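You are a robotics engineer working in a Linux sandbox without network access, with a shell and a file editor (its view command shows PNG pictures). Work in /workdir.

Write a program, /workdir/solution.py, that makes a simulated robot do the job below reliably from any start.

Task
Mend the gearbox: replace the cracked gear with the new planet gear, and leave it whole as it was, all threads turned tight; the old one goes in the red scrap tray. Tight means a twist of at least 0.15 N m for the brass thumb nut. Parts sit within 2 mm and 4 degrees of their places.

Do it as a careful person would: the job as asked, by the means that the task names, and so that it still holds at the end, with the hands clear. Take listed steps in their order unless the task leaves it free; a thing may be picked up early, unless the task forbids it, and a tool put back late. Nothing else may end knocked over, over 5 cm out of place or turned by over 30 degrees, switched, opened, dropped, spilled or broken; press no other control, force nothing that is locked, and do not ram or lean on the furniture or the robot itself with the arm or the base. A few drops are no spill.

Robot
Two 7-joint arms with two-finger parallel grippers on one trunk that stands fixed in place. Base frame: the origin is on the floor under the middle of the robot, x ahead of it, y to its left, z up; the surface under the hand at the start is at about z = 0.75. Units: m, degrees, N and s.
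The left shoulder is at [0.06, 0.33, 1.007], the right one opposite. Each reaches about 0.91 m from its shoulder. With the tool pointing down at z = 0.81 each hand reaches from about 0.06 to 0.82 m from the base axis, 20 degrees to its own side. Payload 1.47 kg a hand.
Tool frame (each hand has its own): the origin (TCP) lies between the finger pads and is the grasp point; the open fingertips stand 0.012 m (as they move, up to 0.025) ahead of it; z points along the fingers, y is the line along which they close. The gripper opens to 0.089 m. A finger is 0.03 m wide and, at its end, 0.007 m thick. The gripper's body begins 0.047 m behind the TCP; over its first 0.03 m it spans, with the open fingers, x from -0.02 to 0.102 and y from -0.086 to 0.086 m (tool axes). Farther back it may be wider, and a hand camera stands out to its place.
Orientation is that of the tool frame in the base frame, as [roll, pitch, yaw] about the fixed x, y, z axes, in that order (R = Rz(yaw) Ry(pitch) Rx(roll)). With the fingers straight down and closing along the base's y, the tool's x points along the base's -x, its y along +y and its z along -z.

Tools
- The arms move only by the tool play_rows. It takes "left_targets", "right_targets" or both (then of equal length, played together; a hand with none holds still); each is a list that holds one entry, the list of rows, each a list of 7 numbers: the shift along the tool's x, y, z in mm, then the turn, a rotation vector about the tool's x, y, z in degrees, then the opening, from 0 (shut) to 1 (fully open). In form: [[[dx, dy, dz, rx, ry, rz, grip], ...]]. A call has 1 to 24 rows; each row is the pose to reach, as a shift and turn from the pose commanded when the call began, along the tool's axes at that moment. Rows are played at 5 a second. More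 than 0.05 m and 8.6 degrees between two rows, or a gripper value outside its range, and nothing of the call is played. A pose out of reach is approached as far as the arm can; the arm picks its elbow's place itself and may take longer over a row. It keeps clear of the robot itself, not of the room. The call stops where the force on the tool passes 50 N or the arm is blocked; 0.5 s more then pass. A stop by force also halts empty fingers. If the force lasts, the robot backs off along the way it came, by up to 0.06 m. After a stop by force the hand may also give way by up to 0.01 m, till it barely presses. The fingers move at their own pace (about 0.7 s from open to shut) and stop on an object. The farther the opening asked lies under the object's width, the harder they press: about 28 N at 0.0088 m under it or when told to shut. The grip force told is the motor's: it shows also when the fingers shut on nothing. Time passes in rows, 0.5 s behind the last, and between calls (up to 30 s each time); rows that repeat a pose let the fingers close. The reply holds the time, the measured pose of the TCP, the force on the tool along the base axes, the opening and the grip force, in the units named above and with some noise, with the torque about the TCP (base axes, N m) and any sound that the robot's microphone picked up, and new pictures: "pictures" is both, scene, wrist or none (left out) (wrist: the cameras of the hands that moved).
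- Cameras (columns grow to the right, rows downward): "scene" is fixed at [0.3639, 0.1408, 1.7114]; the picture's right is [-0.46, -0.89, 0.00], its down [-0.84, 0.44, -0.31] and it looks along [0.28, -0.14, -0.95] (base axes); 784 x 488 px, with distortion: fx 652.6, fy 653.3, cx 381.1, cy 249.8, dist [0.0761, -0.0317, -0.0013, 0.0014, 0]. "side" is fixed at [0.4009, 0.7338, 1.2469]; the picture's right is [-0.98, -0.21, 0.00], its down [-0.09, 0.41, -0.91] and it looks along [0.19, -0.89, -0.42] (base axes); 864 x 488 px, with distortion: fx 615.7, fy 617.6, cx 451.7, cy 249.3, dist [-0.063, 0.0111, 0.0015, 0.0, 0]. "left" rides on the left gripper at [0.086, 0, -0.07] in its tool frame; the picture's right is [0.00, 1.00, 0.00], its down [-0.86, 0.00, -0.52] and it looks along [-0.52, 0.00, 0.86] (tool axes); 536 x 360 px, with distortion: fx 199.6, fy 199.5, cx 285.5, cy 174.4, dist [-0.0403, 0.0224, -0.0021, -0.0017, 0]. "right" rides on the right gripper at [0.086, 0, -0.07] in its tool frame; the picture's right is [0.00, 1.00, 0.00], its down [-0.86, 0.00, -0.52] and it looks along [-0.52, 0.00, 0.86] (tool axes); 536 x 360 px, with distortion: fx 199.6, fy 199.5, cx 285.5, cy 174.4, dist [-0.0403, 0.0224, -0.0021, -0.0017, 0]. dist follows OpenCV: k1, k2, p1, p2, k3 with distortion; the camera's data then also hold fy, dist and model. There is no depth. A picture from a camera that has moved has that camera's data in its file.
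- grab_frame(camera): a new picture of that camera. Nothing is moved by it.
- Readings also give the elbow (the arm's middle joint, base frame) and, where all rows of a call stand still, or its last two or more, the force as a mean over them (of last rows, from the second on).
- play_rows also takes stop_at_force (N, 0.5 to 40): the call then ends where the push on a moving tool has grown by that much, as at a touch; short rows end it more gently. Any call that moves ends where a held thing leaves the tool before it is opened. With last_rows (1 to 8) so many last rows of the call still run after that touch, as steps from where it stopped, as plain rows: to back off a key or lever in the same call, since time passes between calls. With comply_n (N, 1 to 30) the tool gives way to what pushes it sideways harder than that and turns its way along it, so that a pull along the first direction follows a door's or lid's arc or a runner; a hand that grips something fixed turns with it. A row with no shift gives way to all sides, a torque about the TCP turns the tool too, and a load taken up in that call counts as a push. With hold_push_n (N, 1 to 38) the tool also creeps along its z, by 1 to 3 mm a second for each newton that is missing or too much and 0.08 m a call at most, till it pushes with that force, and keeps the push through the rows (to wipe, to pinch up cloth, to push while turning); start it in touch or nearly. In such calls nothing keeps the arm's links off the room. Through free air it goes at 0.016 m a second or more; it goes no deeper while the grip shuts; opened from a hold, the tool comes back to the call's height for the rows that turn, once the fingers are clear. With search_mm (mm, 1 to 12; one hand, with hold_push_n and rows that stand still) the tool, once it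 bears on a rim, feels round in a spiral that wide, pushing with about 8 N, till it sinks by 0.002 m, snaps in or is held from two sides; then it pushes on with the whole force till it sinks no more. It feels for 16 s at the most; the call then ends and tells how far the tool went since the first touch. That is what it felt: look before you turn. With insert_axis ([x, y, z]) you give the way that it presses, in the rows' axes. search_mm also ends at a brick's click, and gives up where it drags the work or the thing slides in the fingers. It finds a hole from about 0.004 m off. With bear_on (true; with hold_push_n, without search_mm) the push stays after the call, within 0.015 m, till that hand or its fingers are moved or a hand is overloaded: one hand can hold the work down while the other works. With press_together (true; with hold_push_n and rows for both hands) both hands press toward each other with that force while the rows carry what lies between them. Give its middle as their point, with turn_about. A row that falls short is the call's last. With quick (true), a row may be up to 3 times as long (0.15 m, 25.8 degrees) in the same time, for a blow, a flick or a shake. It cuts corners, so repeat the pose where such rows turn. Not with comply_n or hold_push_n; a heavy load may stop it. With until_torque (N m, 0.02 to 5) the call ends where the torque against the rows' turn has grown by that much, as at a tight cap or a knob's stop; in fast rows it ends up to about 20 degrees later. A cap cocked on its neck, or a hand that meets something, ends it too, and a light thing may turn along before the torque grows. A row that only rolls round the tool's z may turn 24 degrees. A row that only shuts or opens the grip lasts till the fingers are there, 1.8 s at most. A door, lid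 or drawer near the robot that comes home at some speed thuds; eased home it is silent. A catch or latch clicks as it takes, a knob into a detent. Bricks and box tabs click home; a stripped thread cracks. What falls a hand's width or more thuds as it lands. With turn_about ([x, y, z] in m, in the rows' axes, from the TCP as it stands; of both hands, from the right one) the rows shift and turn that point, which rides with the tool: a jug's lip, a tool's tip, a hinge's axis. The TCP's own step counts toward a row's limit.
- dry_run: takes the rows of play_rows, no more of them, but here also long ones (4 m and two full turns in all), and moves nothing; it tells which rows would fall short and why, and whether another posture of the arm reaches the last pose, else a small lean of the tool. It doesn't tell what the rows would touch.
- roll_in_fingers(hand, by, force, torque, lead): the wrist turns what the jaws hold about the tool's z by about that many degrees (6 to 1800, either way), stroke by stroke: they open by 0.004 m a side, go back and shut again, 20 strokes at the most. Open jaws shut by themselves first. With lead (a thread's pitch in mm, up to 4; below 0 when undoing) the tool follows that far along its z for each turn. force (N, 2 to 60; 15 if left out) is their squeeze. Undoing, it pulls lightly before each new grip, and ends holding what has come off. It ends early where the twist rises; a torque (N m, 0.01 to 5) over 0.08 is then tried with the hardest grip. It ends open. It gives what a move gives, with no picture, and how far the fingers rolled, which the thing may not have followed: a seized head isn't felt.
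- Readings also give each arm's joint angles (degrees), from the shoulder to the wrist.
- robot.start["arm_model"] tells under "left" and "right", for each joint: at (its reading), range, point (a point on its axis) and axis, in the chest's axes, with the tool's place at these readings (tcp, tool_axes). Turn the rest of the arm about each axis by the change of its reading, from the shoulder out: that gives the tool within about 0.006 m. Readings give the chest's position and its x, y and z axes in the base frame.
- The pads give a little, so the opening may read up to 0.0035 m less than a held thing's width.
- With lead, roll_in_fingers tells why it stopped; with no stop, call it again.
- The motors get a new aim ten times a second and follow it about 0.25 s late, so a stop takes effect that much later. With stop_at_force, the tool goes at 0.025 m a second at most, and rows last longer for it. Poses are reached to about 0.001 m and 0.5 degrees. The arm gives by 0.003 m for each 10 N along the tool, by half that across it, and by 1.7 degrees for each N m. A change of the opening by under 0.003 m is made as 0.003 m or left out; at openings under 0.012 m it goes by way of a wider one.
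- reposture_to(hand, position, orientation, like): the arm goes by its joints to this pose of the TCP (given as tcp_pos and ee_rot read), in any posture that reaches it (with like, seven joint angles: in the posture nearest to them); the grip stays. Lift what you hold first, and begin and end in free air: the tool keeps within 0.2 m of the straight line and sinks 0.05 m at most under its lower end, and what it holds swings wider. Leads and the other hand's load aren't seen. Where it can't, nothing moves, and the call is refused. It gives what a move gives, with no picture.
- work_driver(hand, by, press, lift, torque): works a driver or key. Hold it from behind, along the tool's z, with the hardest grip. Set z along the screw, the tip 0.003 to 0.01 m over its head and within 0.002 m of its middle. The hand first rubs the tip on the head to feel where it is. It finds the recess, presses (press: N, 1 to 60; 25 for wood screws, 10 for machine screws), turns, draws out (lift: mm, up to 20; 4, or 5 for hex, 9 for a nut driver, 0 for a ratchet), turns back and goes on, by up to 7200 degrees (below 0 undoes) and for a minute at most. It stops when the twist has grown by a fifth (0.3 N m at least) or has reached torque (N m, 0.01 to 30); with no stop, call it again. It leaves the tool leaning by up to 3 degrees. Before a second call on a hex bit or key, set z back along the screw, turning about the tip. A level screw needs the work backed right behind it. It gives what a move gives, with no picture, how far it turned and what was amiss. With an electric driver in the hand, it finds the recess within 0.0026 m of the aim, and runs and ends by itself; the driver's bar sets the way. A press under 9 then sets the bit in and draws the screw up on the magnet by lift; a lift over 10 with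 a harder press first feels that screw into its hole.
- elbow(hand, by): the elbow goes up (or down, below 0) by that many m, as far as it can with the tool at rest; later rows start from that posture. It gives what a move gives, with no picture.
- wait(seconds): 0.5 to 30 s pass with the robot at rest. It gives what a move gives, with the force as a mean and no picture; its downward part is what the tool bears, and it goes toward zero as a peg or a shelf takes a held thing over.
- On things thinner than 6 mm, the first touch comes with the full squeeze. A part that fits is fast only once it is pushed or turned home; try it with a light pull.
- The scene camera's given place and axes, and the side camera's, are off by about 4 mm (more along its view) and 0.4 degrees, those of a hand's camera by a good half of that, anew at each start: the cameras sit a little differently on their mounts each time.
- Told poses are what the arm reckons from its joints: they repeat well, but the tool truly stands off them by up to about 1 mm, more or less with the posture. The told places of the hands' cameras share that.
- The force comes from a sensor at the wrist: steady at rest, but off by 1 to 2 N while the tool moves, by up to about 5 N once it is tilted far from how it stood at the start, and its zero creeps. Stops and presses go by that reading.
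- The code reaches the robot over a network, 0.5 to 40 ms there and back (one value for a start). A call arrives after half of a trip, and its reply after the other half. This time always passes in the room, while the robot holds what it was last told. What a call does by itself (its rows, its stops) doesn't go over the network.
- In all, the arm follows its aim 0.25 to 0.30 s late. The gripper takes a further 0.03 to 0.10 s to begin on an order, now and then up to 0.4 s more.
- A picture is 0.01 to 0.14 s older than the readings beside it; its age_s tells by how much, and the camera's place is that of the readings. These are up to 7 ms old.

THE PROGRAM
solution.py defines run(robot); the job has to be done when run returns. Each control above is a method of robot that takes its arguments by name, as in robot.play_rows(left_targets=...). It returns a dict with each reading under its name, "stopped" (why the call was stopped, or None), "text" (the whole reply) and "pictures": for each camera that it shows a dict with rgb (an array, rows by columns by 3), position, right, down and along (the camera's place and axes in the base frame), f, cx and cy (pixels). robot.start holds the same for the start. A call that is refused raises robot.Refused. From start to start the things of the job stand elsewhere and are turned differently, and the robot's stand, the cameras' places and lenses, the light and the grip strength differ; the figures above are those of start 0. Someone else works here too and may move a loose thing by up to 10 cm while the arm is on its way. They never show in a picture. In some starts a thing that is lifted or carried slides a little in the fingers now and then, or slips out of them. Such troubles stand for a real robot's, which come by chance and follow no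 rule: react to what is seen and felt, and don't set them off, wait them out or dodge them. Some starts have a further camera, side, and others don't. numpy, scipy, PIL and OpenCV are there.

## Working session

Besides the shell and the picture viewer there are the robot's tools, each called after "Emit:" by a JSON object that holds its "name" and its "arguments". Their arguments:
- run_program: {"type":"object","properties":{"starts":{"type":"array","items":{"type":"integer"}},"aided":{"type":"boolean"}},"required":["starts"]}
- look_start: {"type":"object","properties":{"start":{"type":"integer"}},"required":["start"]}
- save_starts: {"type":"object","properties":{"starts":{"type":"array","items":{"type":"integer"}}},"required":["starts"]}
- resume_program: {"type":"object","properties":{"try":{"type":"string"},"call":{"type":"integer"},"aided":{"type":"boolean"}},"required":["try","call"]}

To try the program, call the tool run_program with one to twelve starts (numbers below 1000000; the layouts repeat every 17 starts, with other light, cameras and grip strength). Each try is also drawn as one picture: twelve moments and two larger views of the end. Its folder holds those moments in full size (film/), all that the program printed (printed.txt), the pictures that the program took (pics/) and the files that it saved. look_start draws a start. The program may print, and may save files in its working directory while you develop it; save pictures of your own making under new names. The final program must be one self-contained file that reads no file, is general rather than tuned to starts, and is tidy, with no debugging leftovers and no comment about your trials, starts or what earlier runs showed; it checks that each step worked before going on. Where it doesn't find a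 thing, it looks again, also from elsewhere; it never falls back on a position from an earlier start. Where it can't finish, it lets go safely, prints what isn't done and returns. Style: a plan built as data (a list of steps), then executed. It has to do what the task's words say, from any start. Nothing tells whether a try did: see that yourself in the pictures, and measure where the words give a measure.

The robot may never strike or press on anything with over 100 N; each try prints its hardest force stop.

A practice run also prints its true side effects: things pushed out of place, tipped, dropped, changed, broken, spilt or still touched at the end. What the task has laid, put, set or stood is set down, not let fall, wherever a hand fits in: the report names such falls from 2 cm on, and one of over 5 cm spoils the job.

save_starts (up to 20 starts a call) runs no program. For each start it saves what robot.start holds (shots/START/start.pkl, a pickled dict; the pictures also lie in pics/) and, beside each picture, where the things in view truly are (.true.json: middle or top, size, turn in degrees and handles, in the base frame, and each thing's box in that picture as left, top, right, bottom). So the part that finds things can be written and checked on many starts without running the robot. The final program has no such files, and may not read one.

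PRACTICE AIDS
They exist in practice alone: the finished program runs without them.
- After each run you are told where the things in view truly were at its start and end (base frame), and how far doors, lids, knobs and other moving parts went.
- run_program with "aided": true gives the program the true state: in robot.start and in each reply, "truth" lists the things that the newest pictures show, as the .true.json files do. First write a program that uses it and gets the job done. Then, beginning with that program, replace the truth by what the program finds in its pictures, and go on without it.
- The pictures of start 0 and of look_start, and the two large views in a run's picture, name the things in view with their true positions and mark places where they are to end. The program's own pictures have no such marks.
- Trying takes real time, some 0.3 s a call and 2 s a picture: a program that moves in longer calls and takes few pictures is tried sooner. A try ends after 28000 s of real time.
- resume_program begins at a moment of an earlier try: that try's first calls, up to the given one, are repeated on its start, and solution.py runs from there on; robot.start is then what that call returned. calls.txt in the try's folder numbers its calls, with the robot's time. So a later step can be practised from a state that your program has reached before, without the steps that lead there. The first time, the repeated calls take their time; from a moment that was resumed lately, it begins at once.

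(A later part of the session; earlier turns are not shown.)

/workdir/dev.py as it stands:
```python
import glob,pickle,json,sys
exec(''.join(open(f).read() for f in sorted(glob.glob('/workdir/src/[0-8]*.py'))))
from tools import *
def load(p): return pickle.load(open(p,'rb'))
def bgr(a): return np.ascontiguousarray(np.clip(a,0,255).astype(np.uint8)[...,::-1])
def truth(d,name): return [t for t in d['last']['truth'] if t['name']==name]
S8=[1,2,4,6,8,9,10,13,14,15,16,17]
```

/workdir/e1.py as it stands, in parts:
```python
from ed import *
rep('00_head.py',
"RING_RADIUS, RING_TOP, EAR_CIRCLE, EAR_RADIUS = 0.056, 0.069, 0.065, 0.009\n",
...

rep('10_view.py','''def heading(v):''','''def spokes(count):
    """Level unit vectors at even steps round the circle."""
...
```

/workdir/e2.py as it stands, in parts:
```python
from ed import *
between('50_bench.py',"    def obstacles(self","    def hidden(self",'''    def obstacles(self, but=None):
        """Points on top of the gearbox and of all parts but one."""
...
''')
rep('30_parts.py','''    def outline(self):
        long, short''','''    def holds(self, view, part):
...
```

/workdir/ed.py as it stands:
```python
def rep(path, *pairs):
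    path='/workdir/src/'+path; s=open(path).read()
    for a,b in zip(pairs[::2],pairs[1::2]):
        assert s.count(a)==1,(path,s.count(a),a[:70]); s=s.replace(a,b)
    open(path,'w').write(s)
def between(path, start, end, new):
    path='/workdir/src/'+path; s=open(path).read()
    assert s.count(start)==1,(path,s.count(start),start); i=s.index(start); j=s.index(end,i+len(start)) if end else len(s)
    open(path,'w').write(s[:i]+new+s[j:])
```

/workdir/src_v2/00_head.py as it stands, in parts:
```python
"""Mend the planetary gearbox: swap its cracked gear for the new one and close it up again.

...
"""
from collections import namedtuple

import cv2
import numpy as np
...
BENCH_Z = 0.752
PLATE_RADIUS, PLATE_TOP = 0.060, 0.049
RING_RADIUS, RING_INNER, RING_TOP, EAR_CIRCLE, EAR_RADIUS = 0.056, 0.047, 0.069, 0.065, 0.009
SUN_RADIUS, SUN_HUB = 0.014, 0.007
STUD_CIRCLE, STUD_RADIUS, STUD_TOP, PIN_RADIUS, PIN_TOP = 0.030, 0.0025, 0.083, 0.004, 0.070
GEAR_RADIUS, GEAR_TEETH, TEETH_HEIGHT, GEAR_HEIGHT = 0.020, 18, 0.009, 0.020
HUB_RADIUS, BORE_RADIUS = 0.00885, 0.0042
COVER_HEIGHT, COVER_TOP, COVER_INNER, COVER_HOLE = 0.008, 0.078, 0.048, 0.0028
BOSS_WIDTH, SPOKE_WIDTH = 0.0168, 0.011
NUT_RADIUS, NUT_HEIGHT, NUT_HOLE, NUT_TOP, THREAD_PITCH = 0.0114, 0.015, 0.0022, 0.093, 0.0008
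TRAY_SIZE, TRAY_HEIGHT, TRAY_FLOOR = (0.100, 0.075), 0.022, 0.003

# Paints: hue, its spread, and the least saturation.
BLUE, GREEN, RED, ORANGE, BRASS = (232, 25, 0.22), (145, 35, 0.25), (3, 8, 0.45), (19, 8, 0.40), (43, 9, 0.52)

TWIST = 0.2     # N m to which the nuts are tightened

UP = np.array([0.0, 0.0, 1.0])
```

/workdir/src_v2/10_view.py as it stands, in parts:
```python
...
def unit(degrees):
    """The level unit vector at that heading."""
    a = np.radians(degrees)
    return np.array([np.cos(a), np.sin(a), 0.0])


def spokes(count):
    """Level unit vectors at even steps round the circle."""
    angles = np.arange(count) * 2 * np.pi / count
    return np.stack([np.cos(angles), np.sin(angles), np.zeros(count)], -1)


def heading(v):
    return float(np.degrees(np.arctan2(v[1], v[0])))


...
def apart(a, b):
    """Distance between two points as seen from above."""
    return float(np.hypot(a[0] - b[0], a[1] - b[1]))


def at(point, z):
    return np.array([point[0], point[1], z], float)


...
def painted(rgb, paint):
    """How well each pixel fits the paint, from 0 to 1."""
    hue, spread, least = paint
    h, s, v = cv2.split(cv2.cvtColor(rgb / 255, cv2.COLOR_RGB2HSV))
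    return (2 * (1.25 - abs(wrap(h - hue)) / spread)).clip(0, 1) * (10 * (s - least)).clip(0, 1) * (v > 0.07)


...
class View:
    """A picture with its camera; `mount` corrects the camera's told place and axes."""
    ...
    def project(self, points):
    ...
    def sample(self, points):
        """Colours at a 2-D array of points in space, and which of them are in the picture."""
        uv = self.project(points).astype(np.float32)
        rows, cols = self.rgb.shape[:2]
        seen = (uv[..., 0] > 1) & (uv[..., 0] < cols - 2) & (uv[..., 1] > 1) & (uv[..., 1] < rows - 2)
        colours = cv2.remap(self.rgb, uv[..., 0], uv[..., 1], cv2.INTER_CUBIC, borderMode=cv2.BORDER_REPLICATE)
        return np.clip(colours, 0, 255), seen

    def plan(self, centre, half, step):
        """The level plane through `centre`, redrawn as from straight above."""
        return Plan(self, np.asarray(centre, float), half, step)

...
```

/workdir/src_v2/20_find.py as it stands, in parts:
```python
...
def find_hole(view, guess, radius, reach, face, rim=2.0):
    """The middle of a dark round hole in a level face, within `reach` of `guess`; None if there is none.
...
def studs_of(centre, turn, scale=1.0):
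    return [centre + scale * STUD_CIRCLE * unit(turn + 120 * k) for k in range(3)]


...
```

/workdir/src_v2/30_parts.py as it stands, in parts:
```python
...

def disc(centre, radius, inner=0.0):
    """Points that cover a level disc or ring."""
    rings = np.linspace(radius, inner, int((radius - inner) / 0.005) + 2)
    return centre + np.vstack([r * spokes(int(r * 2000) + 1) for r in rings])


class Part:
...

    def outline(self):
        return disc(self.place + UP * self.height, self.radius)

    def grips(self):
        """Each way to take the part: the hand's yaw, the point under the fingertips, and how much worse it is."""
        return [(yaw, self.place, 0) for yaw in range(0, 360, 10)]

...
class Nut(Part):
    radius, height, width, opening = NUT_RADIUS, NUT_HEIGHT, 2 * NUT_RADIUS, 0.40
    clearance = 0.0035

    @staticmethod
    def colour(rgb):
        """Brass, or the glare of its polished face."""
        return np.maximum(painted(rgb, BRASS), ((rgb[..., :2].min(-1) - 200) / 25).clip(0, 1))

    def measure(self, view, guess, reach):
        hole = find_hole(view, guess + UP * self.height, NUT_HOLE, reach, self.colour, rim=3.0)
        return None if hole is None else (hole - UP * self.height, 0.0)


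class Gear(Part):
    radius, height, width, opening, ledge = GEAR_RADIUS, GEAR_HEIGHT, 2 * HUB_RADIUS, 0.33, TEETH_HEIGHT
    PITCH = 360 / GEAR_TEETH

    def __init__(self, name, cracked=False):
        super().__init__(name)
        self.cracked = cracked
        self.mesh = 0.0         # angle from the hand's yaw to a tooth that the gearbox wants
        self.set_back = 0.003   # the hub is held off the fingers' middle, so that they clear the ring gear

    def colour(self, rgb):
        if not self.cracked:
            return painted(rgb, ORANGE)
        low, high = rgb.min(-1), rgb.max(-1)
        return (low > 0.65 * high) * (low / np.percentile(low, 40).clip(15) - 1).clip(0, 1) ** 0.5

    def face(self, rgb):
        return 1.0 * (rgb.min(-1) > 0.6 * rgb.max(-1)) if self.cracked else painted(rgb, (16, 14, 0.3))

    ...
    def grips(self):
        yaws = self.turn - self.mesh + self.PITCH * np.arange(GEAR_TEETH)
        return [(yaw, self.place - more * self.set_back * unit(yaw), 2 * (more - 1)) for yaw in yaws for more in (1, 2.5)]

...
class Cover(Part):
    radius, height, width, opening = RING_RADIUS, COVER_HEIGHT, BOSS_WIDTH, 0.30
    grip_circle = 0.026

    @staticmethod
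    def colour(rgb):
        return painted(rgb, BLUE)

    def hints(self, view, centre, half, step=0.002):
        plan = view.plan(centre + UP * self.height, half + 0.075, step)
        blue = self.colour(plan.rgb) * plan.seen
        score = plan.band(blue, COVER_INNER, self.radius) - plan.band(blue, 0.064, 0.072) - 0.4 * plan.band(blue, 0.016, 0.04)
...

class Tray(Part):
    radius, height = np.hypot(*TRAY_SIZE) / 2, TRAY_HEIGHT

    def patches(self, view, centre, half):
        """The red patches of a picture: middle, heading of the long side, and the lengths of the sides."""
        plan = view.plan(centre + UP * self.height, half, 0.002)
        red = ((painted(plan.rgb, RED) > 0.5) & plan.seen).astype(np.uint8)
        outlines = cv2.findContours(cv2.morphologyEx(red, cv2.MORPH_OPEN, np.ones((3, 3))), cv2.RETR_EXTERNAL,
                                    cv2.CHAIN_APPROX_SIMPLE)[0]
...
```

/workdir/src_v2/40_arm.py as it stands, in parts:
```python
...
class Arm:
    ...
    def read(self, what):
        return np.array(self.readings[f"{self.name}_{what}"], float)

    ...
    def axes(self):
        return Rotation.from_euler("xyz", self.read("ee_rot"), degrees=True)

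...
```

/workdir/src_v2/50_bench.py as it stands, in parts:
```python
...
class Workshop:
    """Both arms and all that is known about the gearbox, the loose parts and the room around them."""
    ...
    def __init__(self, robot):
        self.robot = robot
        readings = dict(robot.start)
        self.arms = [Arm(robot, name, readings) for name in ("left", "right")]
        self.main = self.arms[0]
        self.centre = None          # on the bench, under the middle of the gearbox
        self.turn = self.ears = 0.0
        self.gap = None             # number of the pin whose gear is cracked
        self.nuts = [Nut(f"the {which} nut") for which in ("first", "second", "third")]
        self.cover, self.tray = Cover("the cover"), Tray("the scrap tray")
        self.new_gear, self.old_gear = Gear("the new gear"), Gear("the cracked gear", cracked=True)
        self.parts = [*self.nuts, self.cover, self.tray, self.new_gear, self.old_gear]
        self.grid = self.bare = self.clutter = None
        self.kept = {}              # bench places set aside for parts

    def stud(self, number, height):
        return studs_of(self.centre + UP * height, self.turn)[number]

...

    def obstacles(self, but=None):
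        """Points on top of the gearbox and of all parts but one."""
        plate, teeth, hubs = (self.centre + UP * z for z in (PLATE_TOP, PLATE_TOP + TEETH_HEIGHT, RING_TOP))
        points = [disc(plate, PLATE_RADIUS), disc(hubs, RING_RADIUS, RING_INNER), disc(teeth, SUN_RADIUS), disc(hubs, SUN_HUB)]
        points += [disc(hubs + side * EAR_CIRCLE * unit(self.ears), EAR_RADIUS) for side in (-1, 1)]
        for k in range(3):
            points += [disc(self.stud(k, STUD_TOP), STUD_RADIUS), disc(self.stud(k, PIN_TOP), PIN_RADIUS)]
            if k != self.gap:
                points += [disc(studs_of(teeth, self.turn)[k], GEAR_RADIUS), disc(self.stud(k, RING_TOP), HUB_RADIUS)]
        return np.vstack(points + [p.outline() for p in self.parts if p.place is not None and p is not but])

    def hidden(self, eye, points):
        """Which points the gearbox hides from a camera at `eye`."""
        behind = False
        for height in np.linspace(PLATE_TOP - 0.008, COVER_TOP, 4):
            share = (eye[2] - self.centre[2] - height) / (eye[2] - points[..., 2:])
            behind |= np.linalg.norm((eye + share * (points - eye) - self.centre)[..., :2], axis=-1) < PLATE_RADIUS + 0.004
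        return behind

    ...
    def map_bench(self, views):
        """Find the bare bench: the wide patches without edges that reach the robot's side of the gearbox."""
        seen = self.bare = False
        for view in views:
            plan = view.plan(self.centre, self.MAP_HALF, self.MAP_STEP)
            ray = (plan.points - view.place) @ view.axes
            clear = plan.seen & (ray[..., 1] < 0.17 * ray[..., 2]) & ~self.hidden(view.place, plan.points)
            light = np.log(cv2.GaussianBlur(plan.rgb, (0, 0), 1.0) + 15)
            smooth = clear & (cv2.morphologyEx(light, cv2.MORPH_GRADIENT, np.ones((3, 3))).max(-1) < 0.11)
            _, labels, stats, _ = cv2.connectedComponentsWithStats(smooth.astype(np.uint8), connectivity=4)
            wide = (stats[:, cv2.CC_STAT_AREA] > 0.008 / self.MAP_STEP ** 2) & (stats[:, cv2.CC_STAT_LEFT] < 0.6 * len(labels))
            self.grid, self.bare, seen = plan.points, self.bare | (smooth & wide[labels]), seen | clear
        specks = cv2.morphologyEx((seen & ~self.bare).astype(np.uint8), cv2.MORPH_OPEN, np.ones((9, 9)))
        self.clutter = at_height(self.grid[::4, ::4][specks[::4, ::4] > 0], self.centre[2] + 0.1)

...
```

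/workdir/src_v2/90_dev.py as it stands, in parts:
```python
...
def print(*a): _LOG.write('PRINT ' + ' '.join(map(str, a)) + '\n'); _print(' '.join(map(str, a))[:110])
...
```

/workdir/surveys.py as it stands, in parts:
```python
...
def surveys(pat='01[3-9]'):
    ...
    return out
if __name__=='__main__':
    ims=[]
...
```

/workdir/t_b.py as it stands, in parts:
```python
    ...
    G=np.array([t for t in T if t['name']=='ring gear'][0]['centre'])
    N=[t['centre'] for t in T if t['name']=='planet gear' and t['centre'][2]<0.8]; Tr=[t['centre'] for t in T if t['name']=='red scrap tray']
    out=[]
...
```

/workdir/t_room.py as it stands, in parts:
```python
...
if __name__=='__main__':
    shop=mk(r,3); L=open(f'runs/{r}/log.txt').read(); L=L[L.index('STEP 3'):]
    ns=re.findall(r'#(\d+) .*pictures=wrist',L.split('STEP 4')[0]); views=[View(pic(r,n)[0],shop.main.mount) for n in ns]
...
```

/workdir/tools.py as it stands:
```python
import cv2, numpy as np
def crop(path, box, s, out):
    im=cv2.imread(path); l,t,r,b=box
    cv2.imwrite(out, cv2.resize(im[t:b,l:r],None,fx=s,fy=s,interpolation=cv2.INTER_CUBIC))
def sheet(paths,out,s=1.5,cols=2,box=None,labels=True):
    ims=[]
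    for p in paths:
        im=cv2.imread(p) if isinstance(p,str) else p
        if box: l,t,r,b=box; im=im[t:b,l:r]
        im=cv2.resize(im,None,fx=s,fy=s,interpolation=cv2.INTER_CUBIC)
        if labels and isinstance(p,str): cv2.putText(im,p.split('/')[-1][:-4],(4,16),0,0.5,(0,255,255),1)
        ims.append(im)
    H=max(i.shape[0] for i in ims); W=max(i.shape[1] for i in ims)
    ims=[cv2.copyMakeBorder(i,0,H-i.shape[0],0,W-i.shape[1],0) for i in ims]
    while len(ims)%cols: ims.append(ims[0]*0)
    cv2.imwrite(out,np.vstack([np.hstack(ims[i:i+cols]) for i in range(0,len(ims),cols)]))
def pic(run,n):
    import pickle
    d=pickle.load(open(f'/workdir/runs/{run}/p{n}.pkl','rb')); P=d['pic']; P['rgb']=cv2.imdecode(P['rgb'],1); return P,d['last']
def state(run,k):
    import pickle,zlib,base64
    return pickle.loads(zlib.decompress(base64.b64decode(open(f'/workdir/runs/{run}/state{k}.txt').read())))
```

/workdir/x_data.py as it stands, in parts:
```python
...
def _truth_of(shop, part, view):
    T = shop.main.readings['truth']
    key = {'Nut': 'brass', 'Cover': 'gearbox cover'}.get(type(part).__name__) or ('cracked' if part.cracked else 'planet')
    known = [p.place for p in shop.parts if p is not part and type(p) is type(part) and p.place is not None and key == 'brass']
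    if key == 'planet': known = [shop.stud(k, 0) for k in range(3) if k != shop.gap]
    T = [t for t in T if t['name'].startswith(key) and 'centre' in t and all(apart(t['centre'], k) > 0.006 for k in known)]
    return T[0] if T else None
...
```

View /workdir/v/a.png

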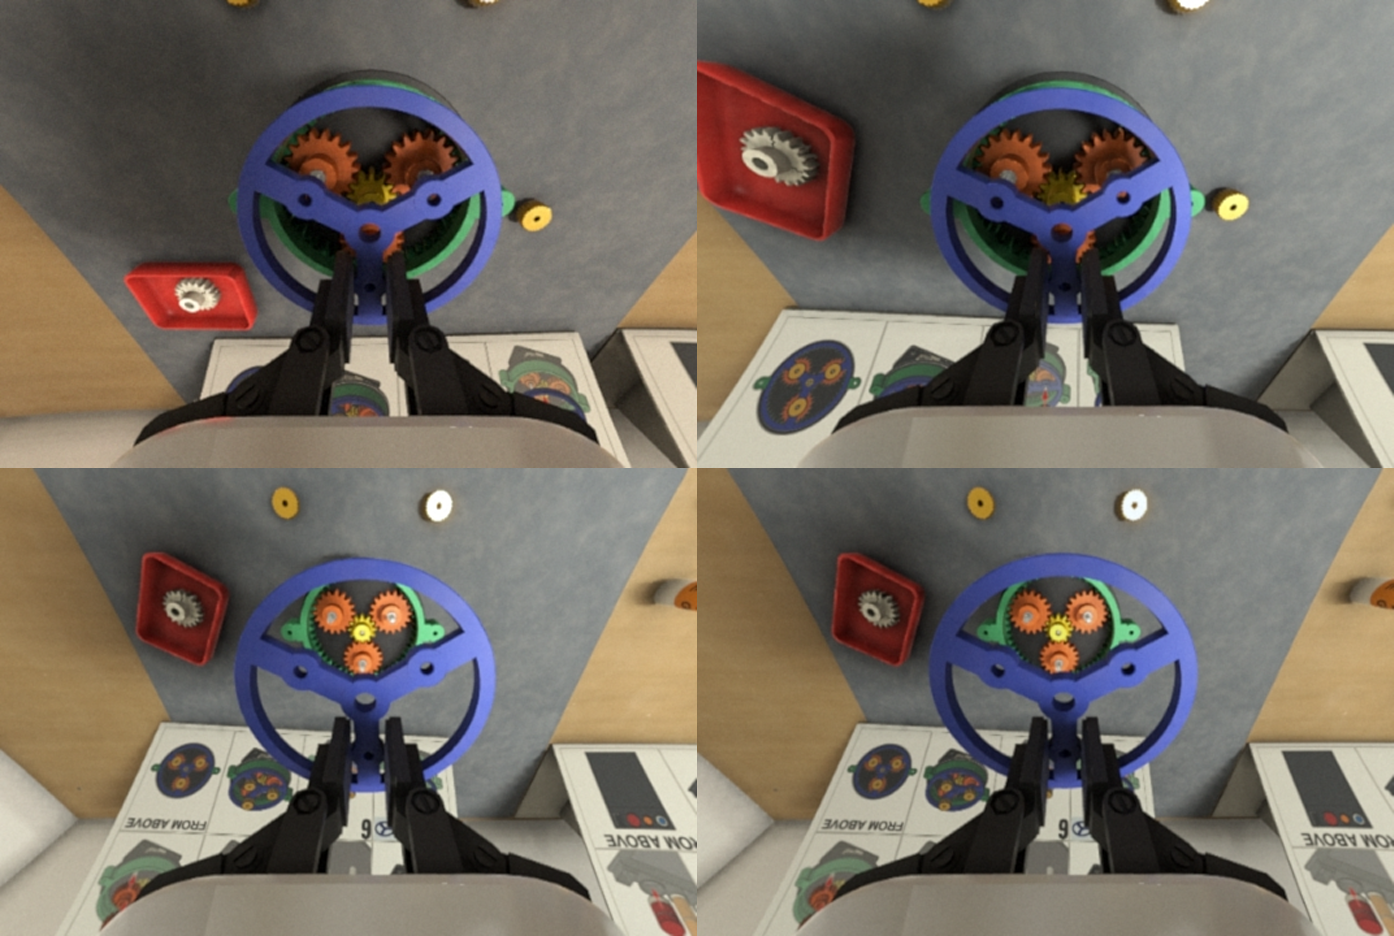

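```bash
cd /workdir && cat > t.py <<'EOF'
from dev import *
import re,glob,copy
ims=[]
for d in sorted(glob.glob('runs/014_start*')):
    r=d[5:]; L=open(d+'/log.txt').read()
    for n,p,t in re.findall(r'measure_held\(cover,pic(\d+),\[(.*?)\],(.*?)\)',L):
        P,l=pic(r,n); v=View(P,state(r,4)[1]['mount']); p=np.array(p.split(),float)/1000; t=float(t); c=Cover('c')
        b=copy.copy(v); b.rgb=np.repeat((v.rgb[...,2:]-v.rgb[...,:2].max(-1,keepdims=True)).clip(0),3,-1)*2
        w=studs_of(p+UP*c.height,t); hs=[find_hole(b,q,COVER_HOLE,0.005,lambda x:np.ones(x.shape[:2]),rim=2.6) for q in w]
        tr=[t for t in l['truth'] if t['name']=='gearbox cover'][0]; tw=studs_of(np.array(tr['centre']),tr['yaw']+90)
        print(r,n,[None if h is None else np.round((h-q)[:2]*1000,1).tolist() for h,q in zip(hs,w)],'true',[np.round((h-q)[:2]*1000,1).tolist() for h,q in zip(tw,w)],round((tr['centre'][2]-p[2]-.004)*1000,1),tr['tilt'])
        if len(ims)<24 and r.split('start')[1] in ('8','14'): ims+=[bgr(u.plan(q,0.01,0.0001).rgb) for u in (v,b) for q in w]
sheet(ims,'v/a.png',s=1,cols=6)
EOF
python3 t.py
```

```text
014_start10 257 [None, [-0.7, 0.3], [-0.7, 0.8]] true [[-0.2, 0.2], [-0.6, -0.5], [0.2, -0.5]] -1.4 0
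014_start13 258 [None, [0.2, 0.2], [0.4, 0.6]] true [[0.5, 0.9], [0.3, 0.6], [0.7, 0.6]] -1.1 0
014_start14 281 [[0.7, 2.2], [-2.1, -1.3], [0.5, 0.7]] true [[1.7, 1.0], [0.7, -0.8], [2.7, -0.8]] -3.2 4
014_start14 300 [[0.9, 1.7], [-1.4, -1.1], [0.4, 0.6]] true [[1.4, 1.2], [0.5, -0.4], [2.3, -0.4]] -2.8 4
014_start14 316 [[0.3, 1.1], [0.1, 0.2], [0.8, 0.6]] true [[1.5, 1.3], [0.9, 0.2], [2.1, 0.3]] -1.1 0
014_start15 282 [None, [-0.1, -0.3], [-0.7, 0.2]] true [[-0.3, -1.4], [0.4, -0.2], [-1.0, -0.2]] -0.6 0
014_start16 278 [[-0.6, 0.7], [-0.2, 0.1], [-0.2, 0.4]] true [[-0.2, -0.3], [-0.1, -0.1], [-0.3, -0.1]] -0.4 0
014_start2 290 [[0.2, -1.4], [-0.0, -0.8], [-0.3, -0.4]] true [[0.0, -0.1], [0.1, 0.1], [-0.1, 0.1]] 0.1 0
014_start3 309 [[-0.1, 0.8], [0.0, 0.2], [0.5, 0.5]] true [[1.4, 2.4], [1.0, 1.7], [1.8, 1.7]] -1.2 0
014_start4 293 [[0.3, 1.0], [-0.0, 0.2], [0.4, 0.5]] true [[0.5, 0.4], [0.0, -0.5], [1.0, -0.5]] -1.1 0
014_start5 270 [None, [-0.3, -0.0], [0.2, 0.2]] true [[-0.8, -1.7], [-1.0, -2.0], [-0.6, -2.0]] 0.2 0
014_start6 257 [[-0.3, -1.1], [0.2, -0.7], [-0.2, -0.5]] true [[0.9, -0.5], [1.3, 0.2], [0.5, 0.2]] -0.1 0
014_start8 277 [[-1.3, -0.0], [-2.1, -1.1], [-2.2, 1.1]] true [[-0.5, -0.8], [-0.4, -0.5], [-0.6, -0.5]] -3.3 4
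014_start8 303 [[0.2, 1.4], [-0.4, 0.6], [0.3, 1.1]] true [[0.5, 0.9], [0.1, 0.2], [0.9, 0.2]] -0.9 0
014_start9 271 [[-0.4, 0.1], [-0.1, 0.1], [-0.5, 0.2]] true [[-0.6, 0.4], [-0.7, 0.2], [-0.5, 0.2]] -0.9 0
```

View /workdir/v/a.png

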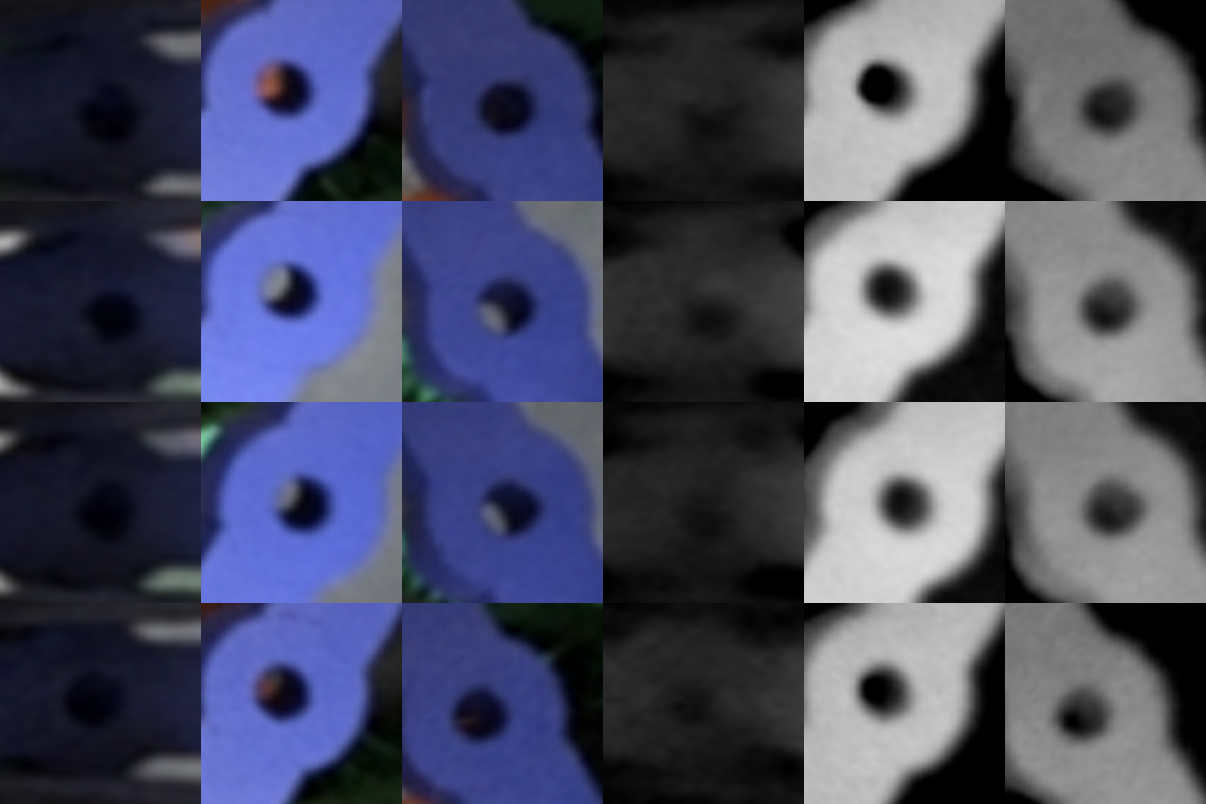

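```bash
cd /workdir
cat > e.py <<'EOF'
from ed import *
rep('00_head.py','from collections import namedtuple\n','from collections import namedtuple\nfrom functools import lru_cache\n',
'PLATE_RADIUS, PLATE_TOP = 0.060, 0.049\n','MOTOR_RADIUS, PLATE_RADIUS, PLATE_LOW, PLATE_TOP = 0.028, 0.060, 0.043, 0.049\n',
'NUT_RADIUS, NUT_HEIGHT, NUT_HOLE, NUT_TOP, THREAD_PITCH = 0.0114, 0.015, 0.0022, 0.093, 0.0008\n',
'NUT_RADIUS, NUT_HEIGHT, NUT_HOLE, NUT_TOP, THREAD_PITCH = 0.0114, 0.015, 0.0022, 0.093, 0.0008\nCOLLAR_RADIUS, COLLAR_HEIGHT = 0.0055, 0.005\n')
between('30_parts.py','def disc(','    def grips(self):\n        """Each way','''Drum = namedtuple("Drum", "radius low high inner off heading", defaults=(0.0, 0.0, 0.0))


@lru_cache(maxsize=None)
def surface(drums, step):
    """Points about `step` apart on upright cylinders or tubes, each `off` the origin at its heading."""
    def ticks(first, last):
        return np.linspace(first, last, int((last - first) / step) + 2)

    points = []
    for radius, low, high, inner, off, bearing in drums:
        profile = {(r, z) for z in (low, high) for r in ticks(inner, radius)}
        profile |= {(r, z) for r in (inner, radius) for z in ticks(low, high) if r}
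        points += [r * spokes(int(2 * np.pi * r / step) + 1) + UP * z + off * unit(bearing) for r, z in sorted(profile)]
    return np.vstack(points)


class Part:
    """A loose part: `place` is the middle of its underside, `turn` the heading of a tooth, spoke or long side.

    `hints` gives places where a wide picture may show it; `measure` gives place and turn from a close one.
    """
    radius = height = width = opening = 0.0
    drums = ()          # its shape, with the bulk of it first
    ledge = 0.0         # height of what lies under the fingertips beside the grip
    clearance = 0.002   # how far the fingertips stay above that
    grip_circle = 0.0   # how far from its middle it is gripped

    def __init__(self, name, paint):
        self.name, self.paint, self.place, self.turn = name, paint, None, 0.0
        self.tilt = Rotation.identity()
        self.seat = None        # where it belongs in the gearbox
        self.fitted = False
        self.astray = False     # fallen, so that it may lie anywhere and anyhow
        self.swing = 35.0       # the roll of the wrist with which it is best picked up

    def posed(self, points):
        return self.place + (self.tilt * Rotation.from_euler("z", self.turn, degrees=True)).apply(points)

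    def points(self, step=0.004):
        return self.posed(surface(self.drums, step))

    def handles(self):
        """The pieces by which it can be gripped after a fall."""
        return self.drums

''')
rep('30_parts.py','''    clearance = 0.0035
''','''    drums = (Drum(NUT_RADIUS, COLLAR_HEIGHT, NUT_HEIGHT), Drum(COLLAR_RADIUS, 0, COLLAR_HEIGHT))
    clearance = 0.0035
''','''    PITCH = 360 / GEAR_TEETH

    def __init__(self, name, cracked=False):
        super().__init__(name)
        self.cracked = cracked
''','''    drums = (Drum(GEAR_RADIUS, 0, TEETH_HEIGHT), Drum(HUB_RADIUS, TEETH_HEIGHT, GEAR_HEIGHT))
    PITCH = 360 / GEAR_TEETH

    def __init__(self, name, paint):
        super().__init__(name, paint)
''','if not self.cracked:','if self.paint != PALE:','if self.cracked else painted(rgb, (16, 14, 0.3))','if self.paint == PALE else painted(rgb, (16, 14, 0.3))',
'''

    def outline(self):
        return np.vstack([disc(self.place + UP * self.ledge, self.radius), disc(self.place + UP * self.height, HUB_RADIUS)])
''','\n',
'''    grip_circle = 0.026
''','''    bosses = tuple(Drum(BOSS_WIDTH / 2, 0, COVER_HEIGHT, 0, STUD_CIRCLE, bearing) for bearing in (0, 120, 240))
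    drums = (Drum(RING_RADIUS, 0, COVER_HEIGHT, COVER_INNER), *bosses,
             *[Drum(SPOKE_WIDTH / 2, 0, COVER_HEIGHT, 0, off, bearing) for off in (0.004, 0.011, 0.018, 0.042) for bearing in (0, 120, 240)])
    grip_circle = 0.026
''')
between('30_parts.py','''    def outline(self):
        top = self.place''','class Tray','''    def handles(self):
        rim = (RING_RADIUS - COVER_INNER) / 2
        return [*self.bosses, *[Drum(rim, 0, COVER_HEIGHT, 0, RING_RADIUS - rim, bearing) for bearing in range(0, 360, 10)]]


''')
between('30_parts.py','''    def outline(self):
        long, short''',None,'''    def points(self, step=0.004):
        long, short = np.diag([*TRAY_SIZE, 0])[:2] / 2
        rim = [side * a + f * b for a, b in ((long, short), (short, long)) for side in (-1, 1)
               for f in np.linspace(-1, 1, int(TRAY_SIZE[0] / step) + 2)]
        return self.posed(np.vstack([rim + UP * z for z in np.linspace(0, self.height, int(self.height / step) + 2)]))
''')
rep('00_head.py','''(43, 9, 0.52)
''','''(43, 9, 0.52)
PALE = "pale"
''')
rep('50_bench.py','Nut(f"the {which} nut")','Nut(f"the {which} nut", BRASS)','Cover("the cover"), Tray("the scrap tray")','Cover("the cover", BLUE), Tray("the scrap tray", RED)',
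'Gear("the new gear"), Gear("the cracked gear", cracked=True)','Gear("the new gear", ORANGE), Gear("the cracked gear", PALE)')
between('50_bench.py','    def obstacles(','    def hidden(','''    def bodies(self, but, step):
        """The paint and the surface points of the gearbox's pieces, and of all parts but one."""
        pins = [(STUD_CIRCLE, self.turn + 120 * k) for k in range(3)]
        planets = [pin for k, pin in enumerate(pins) if k != self.gap]
        pieces = {
            None: [Drum(MOTOR_RADIUS, 0, PLATE_LOW), Drum(PLATE_RADIUS, PLATE_LOW, PLATE_TOP)],
            GREEN: [Drum(RING_RADIUS, PLATE_TOP, RING_TOP, RING_INNER),
                    *[Drum(EAR_RADIUS, PLATE_TOP, RING_TOP, 0, EAR_CIRCLE, self.ears + side) for side in (0, 180)]],
            BRASS: [Drum(SUN_RADIUS, PLATE_TOP, PLATE_TOP + TEETH_HEIGHT), Drum(SUN_HUB, PLATE_TOP, RING_TOP)],
            PALE: [Drum(r, PLATE_TOP, top, 0, *pin) for pin in pins for r, top in ((PIN_RADIUS, PIN_TOP), (STUD_RADIUS, STUD_TOP))],
            ORANGE: [Drum(d.radius, PLATE_TOP + d.low, PLATE_TOP + d.high, 0, *pin) for pin in planets for d in Gear.drums],
        }
        return ([(paint, self.centre + surface(tuple(drums), step)) for paint, drums in pieces.items()]
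                + [(p.paint, p.points(step)) for p in self.parts if p.place is not None and p is not but])

    def obstacles(self, but=None, step=0.004):
        return np.vstack([points for _, points in self.bodies(but, step)])

''')
rep('10_view.py','''    def plan(self, centre, half, step):''','''    def clear(self, points):
        """Which points lie in the part of a hand camera's picture that the fingers leave free."""
        ray = (points - self.place) @ self.axes
        return ray[..., 1] < 0.17 * ray[..., 2]

    def plan(self, centre, half, step):''')
rep('50_bench.py','''            ray = (plan.points - view.place) @ view.axes
            clear = plan.seen & (ray[..., 1] < 0.17 * ray[..., 2]) & ~self''','''            clear = plan.seen & view.clear(plan.points) & ~self''')
EOF
python3 e.py && cat > src/55_stray.py <<'EOF'

# ---------------------------------------------------------------- parts that have fallen

class Sight:
    """What one picture says about the shape of a part near `centre`, on a grid of cells square to the line of sight.

    A cell counts for the part where it shows its colour and no known body explains that, and against it where it does not.
    """
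    FINE = 3

    def __init__(self, view, centre, half, cell, part, bodies):
        along = centre - view.place
        right = np.cross(view.axes[:, 1], along)
        self.axes = np.array([v / np.linalg.norm(v) for v in (right, np.cross(along, right), along)]).T
        self.eye, self.scale, self.size = view.place, np.linalg.norm(along) / cell, 2 * int(half / cell)
        ticks = ((np.arange(self.size * self.FINE) + 0.5) / self.FINE - self.size / 2) * cell
        points = centre + np.stack(np.meshgrid(ticks, ticks), -1) @ self.axes[:, :2].T
        rgb, seen = view.sample(points)
        votes = ((2 * part.colour(rgb) - 1) * seen * view.clear(points)).astype(np.float32)
        votes = np.pad(cv2.resize(votes, (self.size,) * 2, interpolation=cv2.INTER_AREA)[1:-1, 1:-1], 1)
        self.votes, self.depth = votes.ravel(), np.full(votes.size, np.inf)
        for paint, body in bodies:
            cells, depth = self.cells(body)
            np.minimum.at(self.depth, cells, depth)
            if paint == part.paint:
                self.votes[cells] = self.votes[cells].clip(max=0)

    def cells(self, points):
        q = (points - self.eye) @ self.axes
        column, row = ((q[..., k] / q[..., 2] * self.scale + self.size / 2).clip(0, self.size - 1).astype(int) for k in (0, 1))
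        return row * self.size + column, q[..., 2]

    def covered(self, clouds):
        """For each cloud of points, the cells in which it would show."""
        cells, depth = self.cells(clouds)
        covered = np.zeros((len(clouds), len(self.votes)), np.float32)
        np.put_along_axis(covered, cells * (depth < self.depth[cells] + 0.002), 1, axis=1)
        return covered


def fit_pose(shop, part, views, guess):
    """The pose near `guess` whose outline best fits the pictures: share of agreement, middle of the bulk, rotation."""
    cell = 0.0009 + 0.04 * part.radius
    middle = UP * (part.drums[0].low + part.drums[0].high) / 2
    shape = surface(part.drums, cell) - middle
    bodies = shop.bodies(part, 0.75 * cell)
    sights = [Sight(view, guess, 1.4 * part.radius + 0.015, cell, part, bodies) for view in views]
    area = np.pi * (part.radius ** 2 - part.drums[0].inner ** 2) / cell ** 2

    def merit(places, turns):
        clouds = places[:, None] + shape @ turns.as_matrix().transpose(0, 2, 1)
        sunk = (shop.centre[2] - 0.002 - clouds[..., 2].min(1)).clip(0)
        return sum(sight.covered(clouds) @ sight.votes for sight in sights) / area / len(sights) - 60 * sunk

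    random = np.random.default_rng(0)
    turns = Rotation.from_quat(random.normal(size=(48, 4)))
    places, scores = np.tile(guess, (48, 1)), np.full(48, -np.inf)
    for round_, spread in enumerate(np.geomspace(1, 0.05, 28)):
        kept = np.argsort(-scores)[:48 >> round_ // 7]
        places, turns, scores = places[kept], turns[kept], scores[kept]
        parents = np.tile(np.arange(len(kept)), 144 // len(kept))
        noise = spread * random.normal(size=(2, len(parents), 3))
        new_places, new_turns = places[parents] + (0.003 + 0.05 * part.radius) * noise[0], Rotation.from_rotvec(0.35 * noise[1]) * turns[parents]
        scores = np.concatenate([scores, merit(new_places, new_turns)])
        best = scores.reshape(-1, len(kept)).argmax(0) * len(kept) + np.arange(len(kept))
        places, turns, scores = np.vstack([places, new_places])[best], Rotation.concatenate([turns, new_turns])[best], scores[best]
    return scores, places, turns, sights, shape
EOF
cat > t_fit.py <<'EOF'
from dev import *
import surveys as S, time, sys, re
from multiprocessing import Pool
def scene(s):
    class R: start={}
    P,l=pic(s['run'],s['ns'][0]); R.start=l; shop=Workshop(R); st=state(s['run'],4)[0]
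    shop.centre,shop.turn,shop.ears=st['centre'],st['turn'],st['ears']
    T=[t for t in l['truth'] if 'centre' in t]
    part={'cover':shop.cover,'new gear':shop.new_gear,'cracked gear':shop.old_gear}.get(s['name'],shop.nuts[0])
    shop.gap=int(np.argmin([apart(shop.stud(k,0),shop.centre+.03*unit(120)) for k in range(3)]))
    def put(p,t):
        if p is not part and t['tilt']<20: p.place,p.turn=np.array(t['centre'])-UP*p.height/2,t['yaw']+(90 if p is shop.cover else 0)
    nuts=[t for t in T if t['name'].startswith('brass') and np.linalg.norm(t['centre']-s['c'])>.004]
    for p,t in zip(shop.nuts[::-1],nuts): put(p,t)
    for t in T:
        if t['name']=='gearbox cover': put(shop.cover,t)
        if t['name']=='red scrap tray': put(shop.tray,t)
        if t['name']=='cracked gear': put(shop.old_gear,t)
    return shop,part,[View(pic(s['run'],n)[0],s['mount']) for n in s['ns']]
def one(i):
    s=SS[i]; shop,part,views=scene(s); t=time.process_time()
    g=s['c']+np.random.default_rng(i).normal(size=3)*.003
    sc,pl,tu,sights,shape=fit_pose(shop,part,views,g); k=np.argmax(sc); ax=tu[int(k)].apply(UP)
    c=pl[k]+ax*(part.height/2-(part.drums[0].low+part.drums[0].high)/2)
    tl=np.degrees(np.arccos(tu.apply(UP)[:,2]))
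    cl=(pl[k]+tu[int(k)].apply(shape))[None]; ims=[]
    for si in sights:
        n=si.size; im=np.stack([si.covered(cl)[0]*120,(si.votes.clip(0))*255,(-si.votes).clip(0)*90],-1).reshape(n,n,3).astype(np.uint8); ims.append(cv2.resize(im,(110,110),interpolation=cv2.INTER_NEAREST))
    im=np.hstack(ims); cv2.putText(im,str(i),(2,12),0,.45,(255,255,255),1)
    return f"{i} {s['name'][:7]} r{apart(s['c'],shop.centre)*1000:.0f} z{s['c'][2]} tilt {s['tilt']:.0f} -> {tl[k]:.0f} err {np.round((c-s['c'])*1000,1)} score {sc[k]:.2f} alt {[(int(a),round(float(b),2)) for a,b in zip(tl,sc) if abs(a-tl[k])>25][:2]} {time.process_time()-t:.1f}s",im
SS=S.surveys('013')
if __name__=='__main__':
    idx=[int(a) for a in sys.argv[1:]] or range(len(SS))
    out=Pool(8).map(one,idx)
    print('\n'.join(o[0] for o in out)); sheet([o[1] for o in out][:36],'v/a.png',s=1,cols=3)
EOF
nproc; OMP_NUM_THREADS=1 OPENBLAS_NUM_THREADS=1 python3 t_fit.py 0 3 5 7 9 11 51 21 37 49 20 43 44 1 12 2 13 19 35 36 40 41 42 45
```

```text
2
0 first n r33 z0.811 tilt 35 -> 97 err [ 2.1 -1.  -0.4] score 0.57 alt [(122, 0.56)] 0.5s
3 first n r32 z0.811 tilt 39 -> 117 err [ 3.4  1.5 -0.2] score 0.50 alt [(78, 0.5), (71, 0.49)] 0.6s
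5 first n r36 z0.811 tilt 38 -> 100 err [ 2.9 -1.3 -0.8] score 0.51 alt [(130, 0.5), (37, 0.5)] 0.5s
7 first n r36 z0.811 tilt 37 -> 119 err [ 2.4 -2.  -0.1] score 0.52 alt [(36, 0.51)] 0.5s
9 first n r36 z0.81 tilt 21 -> 135 err [0.1 2.7 3.5] score 0.59 alt [(93, 0.57)] 0.6s
11 first n r84 z0.759 tilt 180 -> 87 err [-0.7  1.5  2.1] score 0.61 alt [] 0.5s
51 third n r89 z0.759 tilt 180 -> 177 err [ 0.2 -1.6 -0.8] score 0.45 alt [(83, 0.41)] 0.6s
21 first n r127 z0.764 tilt 90 -> 89 err [ 0.1 -1.  -1.4] score 0.29 alt [] 0.5s
37 first n r122 z0.764 tilt 90 -> 91 err [-1.5 -1.2 -1.8] score 0.25 alt [] 0.5s
49 first n r58 z0.764 tilt 90 -> 99 err [-2.1 -1.9 -0.9] score 0.19 alt [(65, 0.18), (66, 0.18)] 0.5s
20 third n r42 z0.838 tilt 4 -> 63 err [0.9 1.8 6.1] score 0.61 alt [(93, 0.6), (88, 0.6)] 0.5s
43 first n r26 z0.843 tilt 3 -> 121 err [-0.5  2.   8.2] score 0.35 alt [(91, 0.35), (81, 0.35)] 0.5s
44 second  r48 z0.837 tilt 2 -> 109 err [-0.8  1.   6. ] score 0.64 alt [(83, 0.62), (66, 0.62)] 0.5s
1 second  r30 z0.842 tilt 0 -> 86 err [-2.9  1.6  5.5] score 0.61 alt [(117, 0.6)] 0.5s
12 second  r30 z0.842 tilt 0 -> 81 err [ 1.4 -1.1  5.7] score 0.56 alt [(114, 0.56)] 0.5s
2 third n r75 z0.759 tilt 0 -> 140 err [ 2.  -1.5  3.9] score 0.62 alt [(37, 0.61), (40, 0.61)] 0.5s
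13 third n r105 z0.759 tilt 0 -> 87 err [-0.7  1.1  2.1] score 0.73 alt [(54, 0.7), (58, 0.7)] 0.5s
19 second  r124 z0.759 tilt 0 -> 91 err [-1.1  0.8  4.2] score 0.62 alt [] 0.5s
35 first n r118 z0.759 tilt 0 -> 88 err [-2.7 -0.1  2.6] score 0.69 alt [(50, 0.66)] 0.5s
36 second  r106 z0.759 tilt 0 -> 85 err [-2.   0.3  2.6] score 0.74 alt [] 0.5s
40 cracked r164 z0.766 tilt 134 -> 68 err [5.8 5.  6.7] score 0.35 alt [] 0.7s
41 new gea r97 z0.762 tilt 0 -> 2 err [-3.2 -1.1 -0.7] score -0.08 alt [] 0.7s
42 cover r85 z0.794 tilt 44 -> 45 err [-1.3 -0.9  1. ] score 1.23 alt [] 0.9s
45 third n r84 z0.759 tilt 0 -> 50 err [2.1 3.  1.3] score 0.74 alt [(134, 0.74), (133, 0.73)] 0.5s
```

View /workdir/v/a.png

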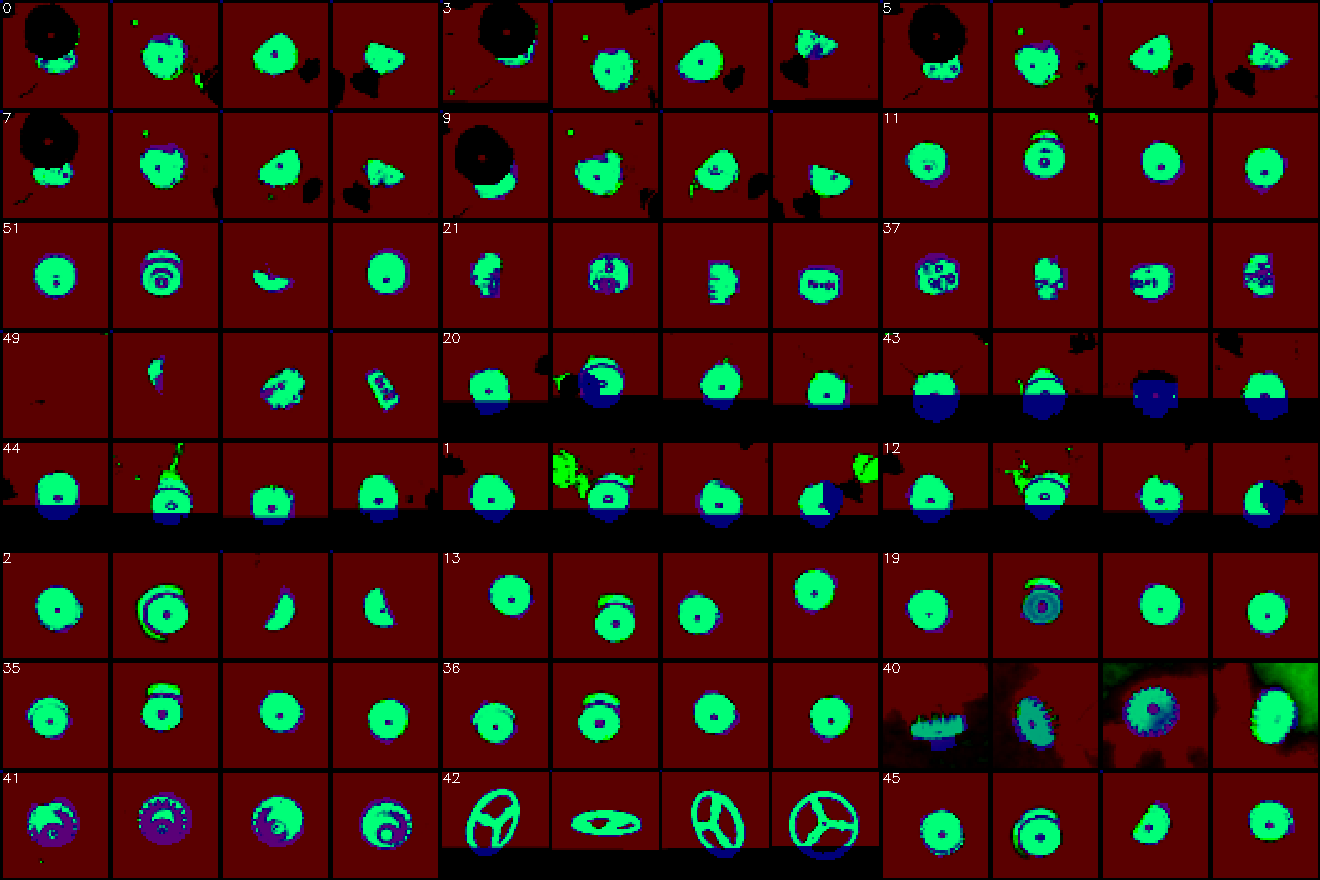

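```bash
cd /workdir && cat > t.py <<'EOF'
from t_fit import *
ims=[]
for i in [0,11,21,37,49,1,13,36,40,41]:
    s=SS[i]; shop,part,views=scene(s)
    for v in views:
        u,w=v.project(s['c']).round().astype(int); h=30
        im=cv2.copyMakeBorder(bgr(255*(v.rgb/255)**.7),99,99,99,99,0)[w+99-h:w+99+h,u+99-h:u+99+h]; im=cv2.resize(im,(170,170),interpolation=cv2.INTER_CUBIC)
        cv2.putText(im,str(i),(4,16),0,0.5,(0,255,255),1); ims.append(im)
sheet(ims,'v/a.png',s=1,cols=8)
EOF
python3 t.py
```

```text
(no output)
```

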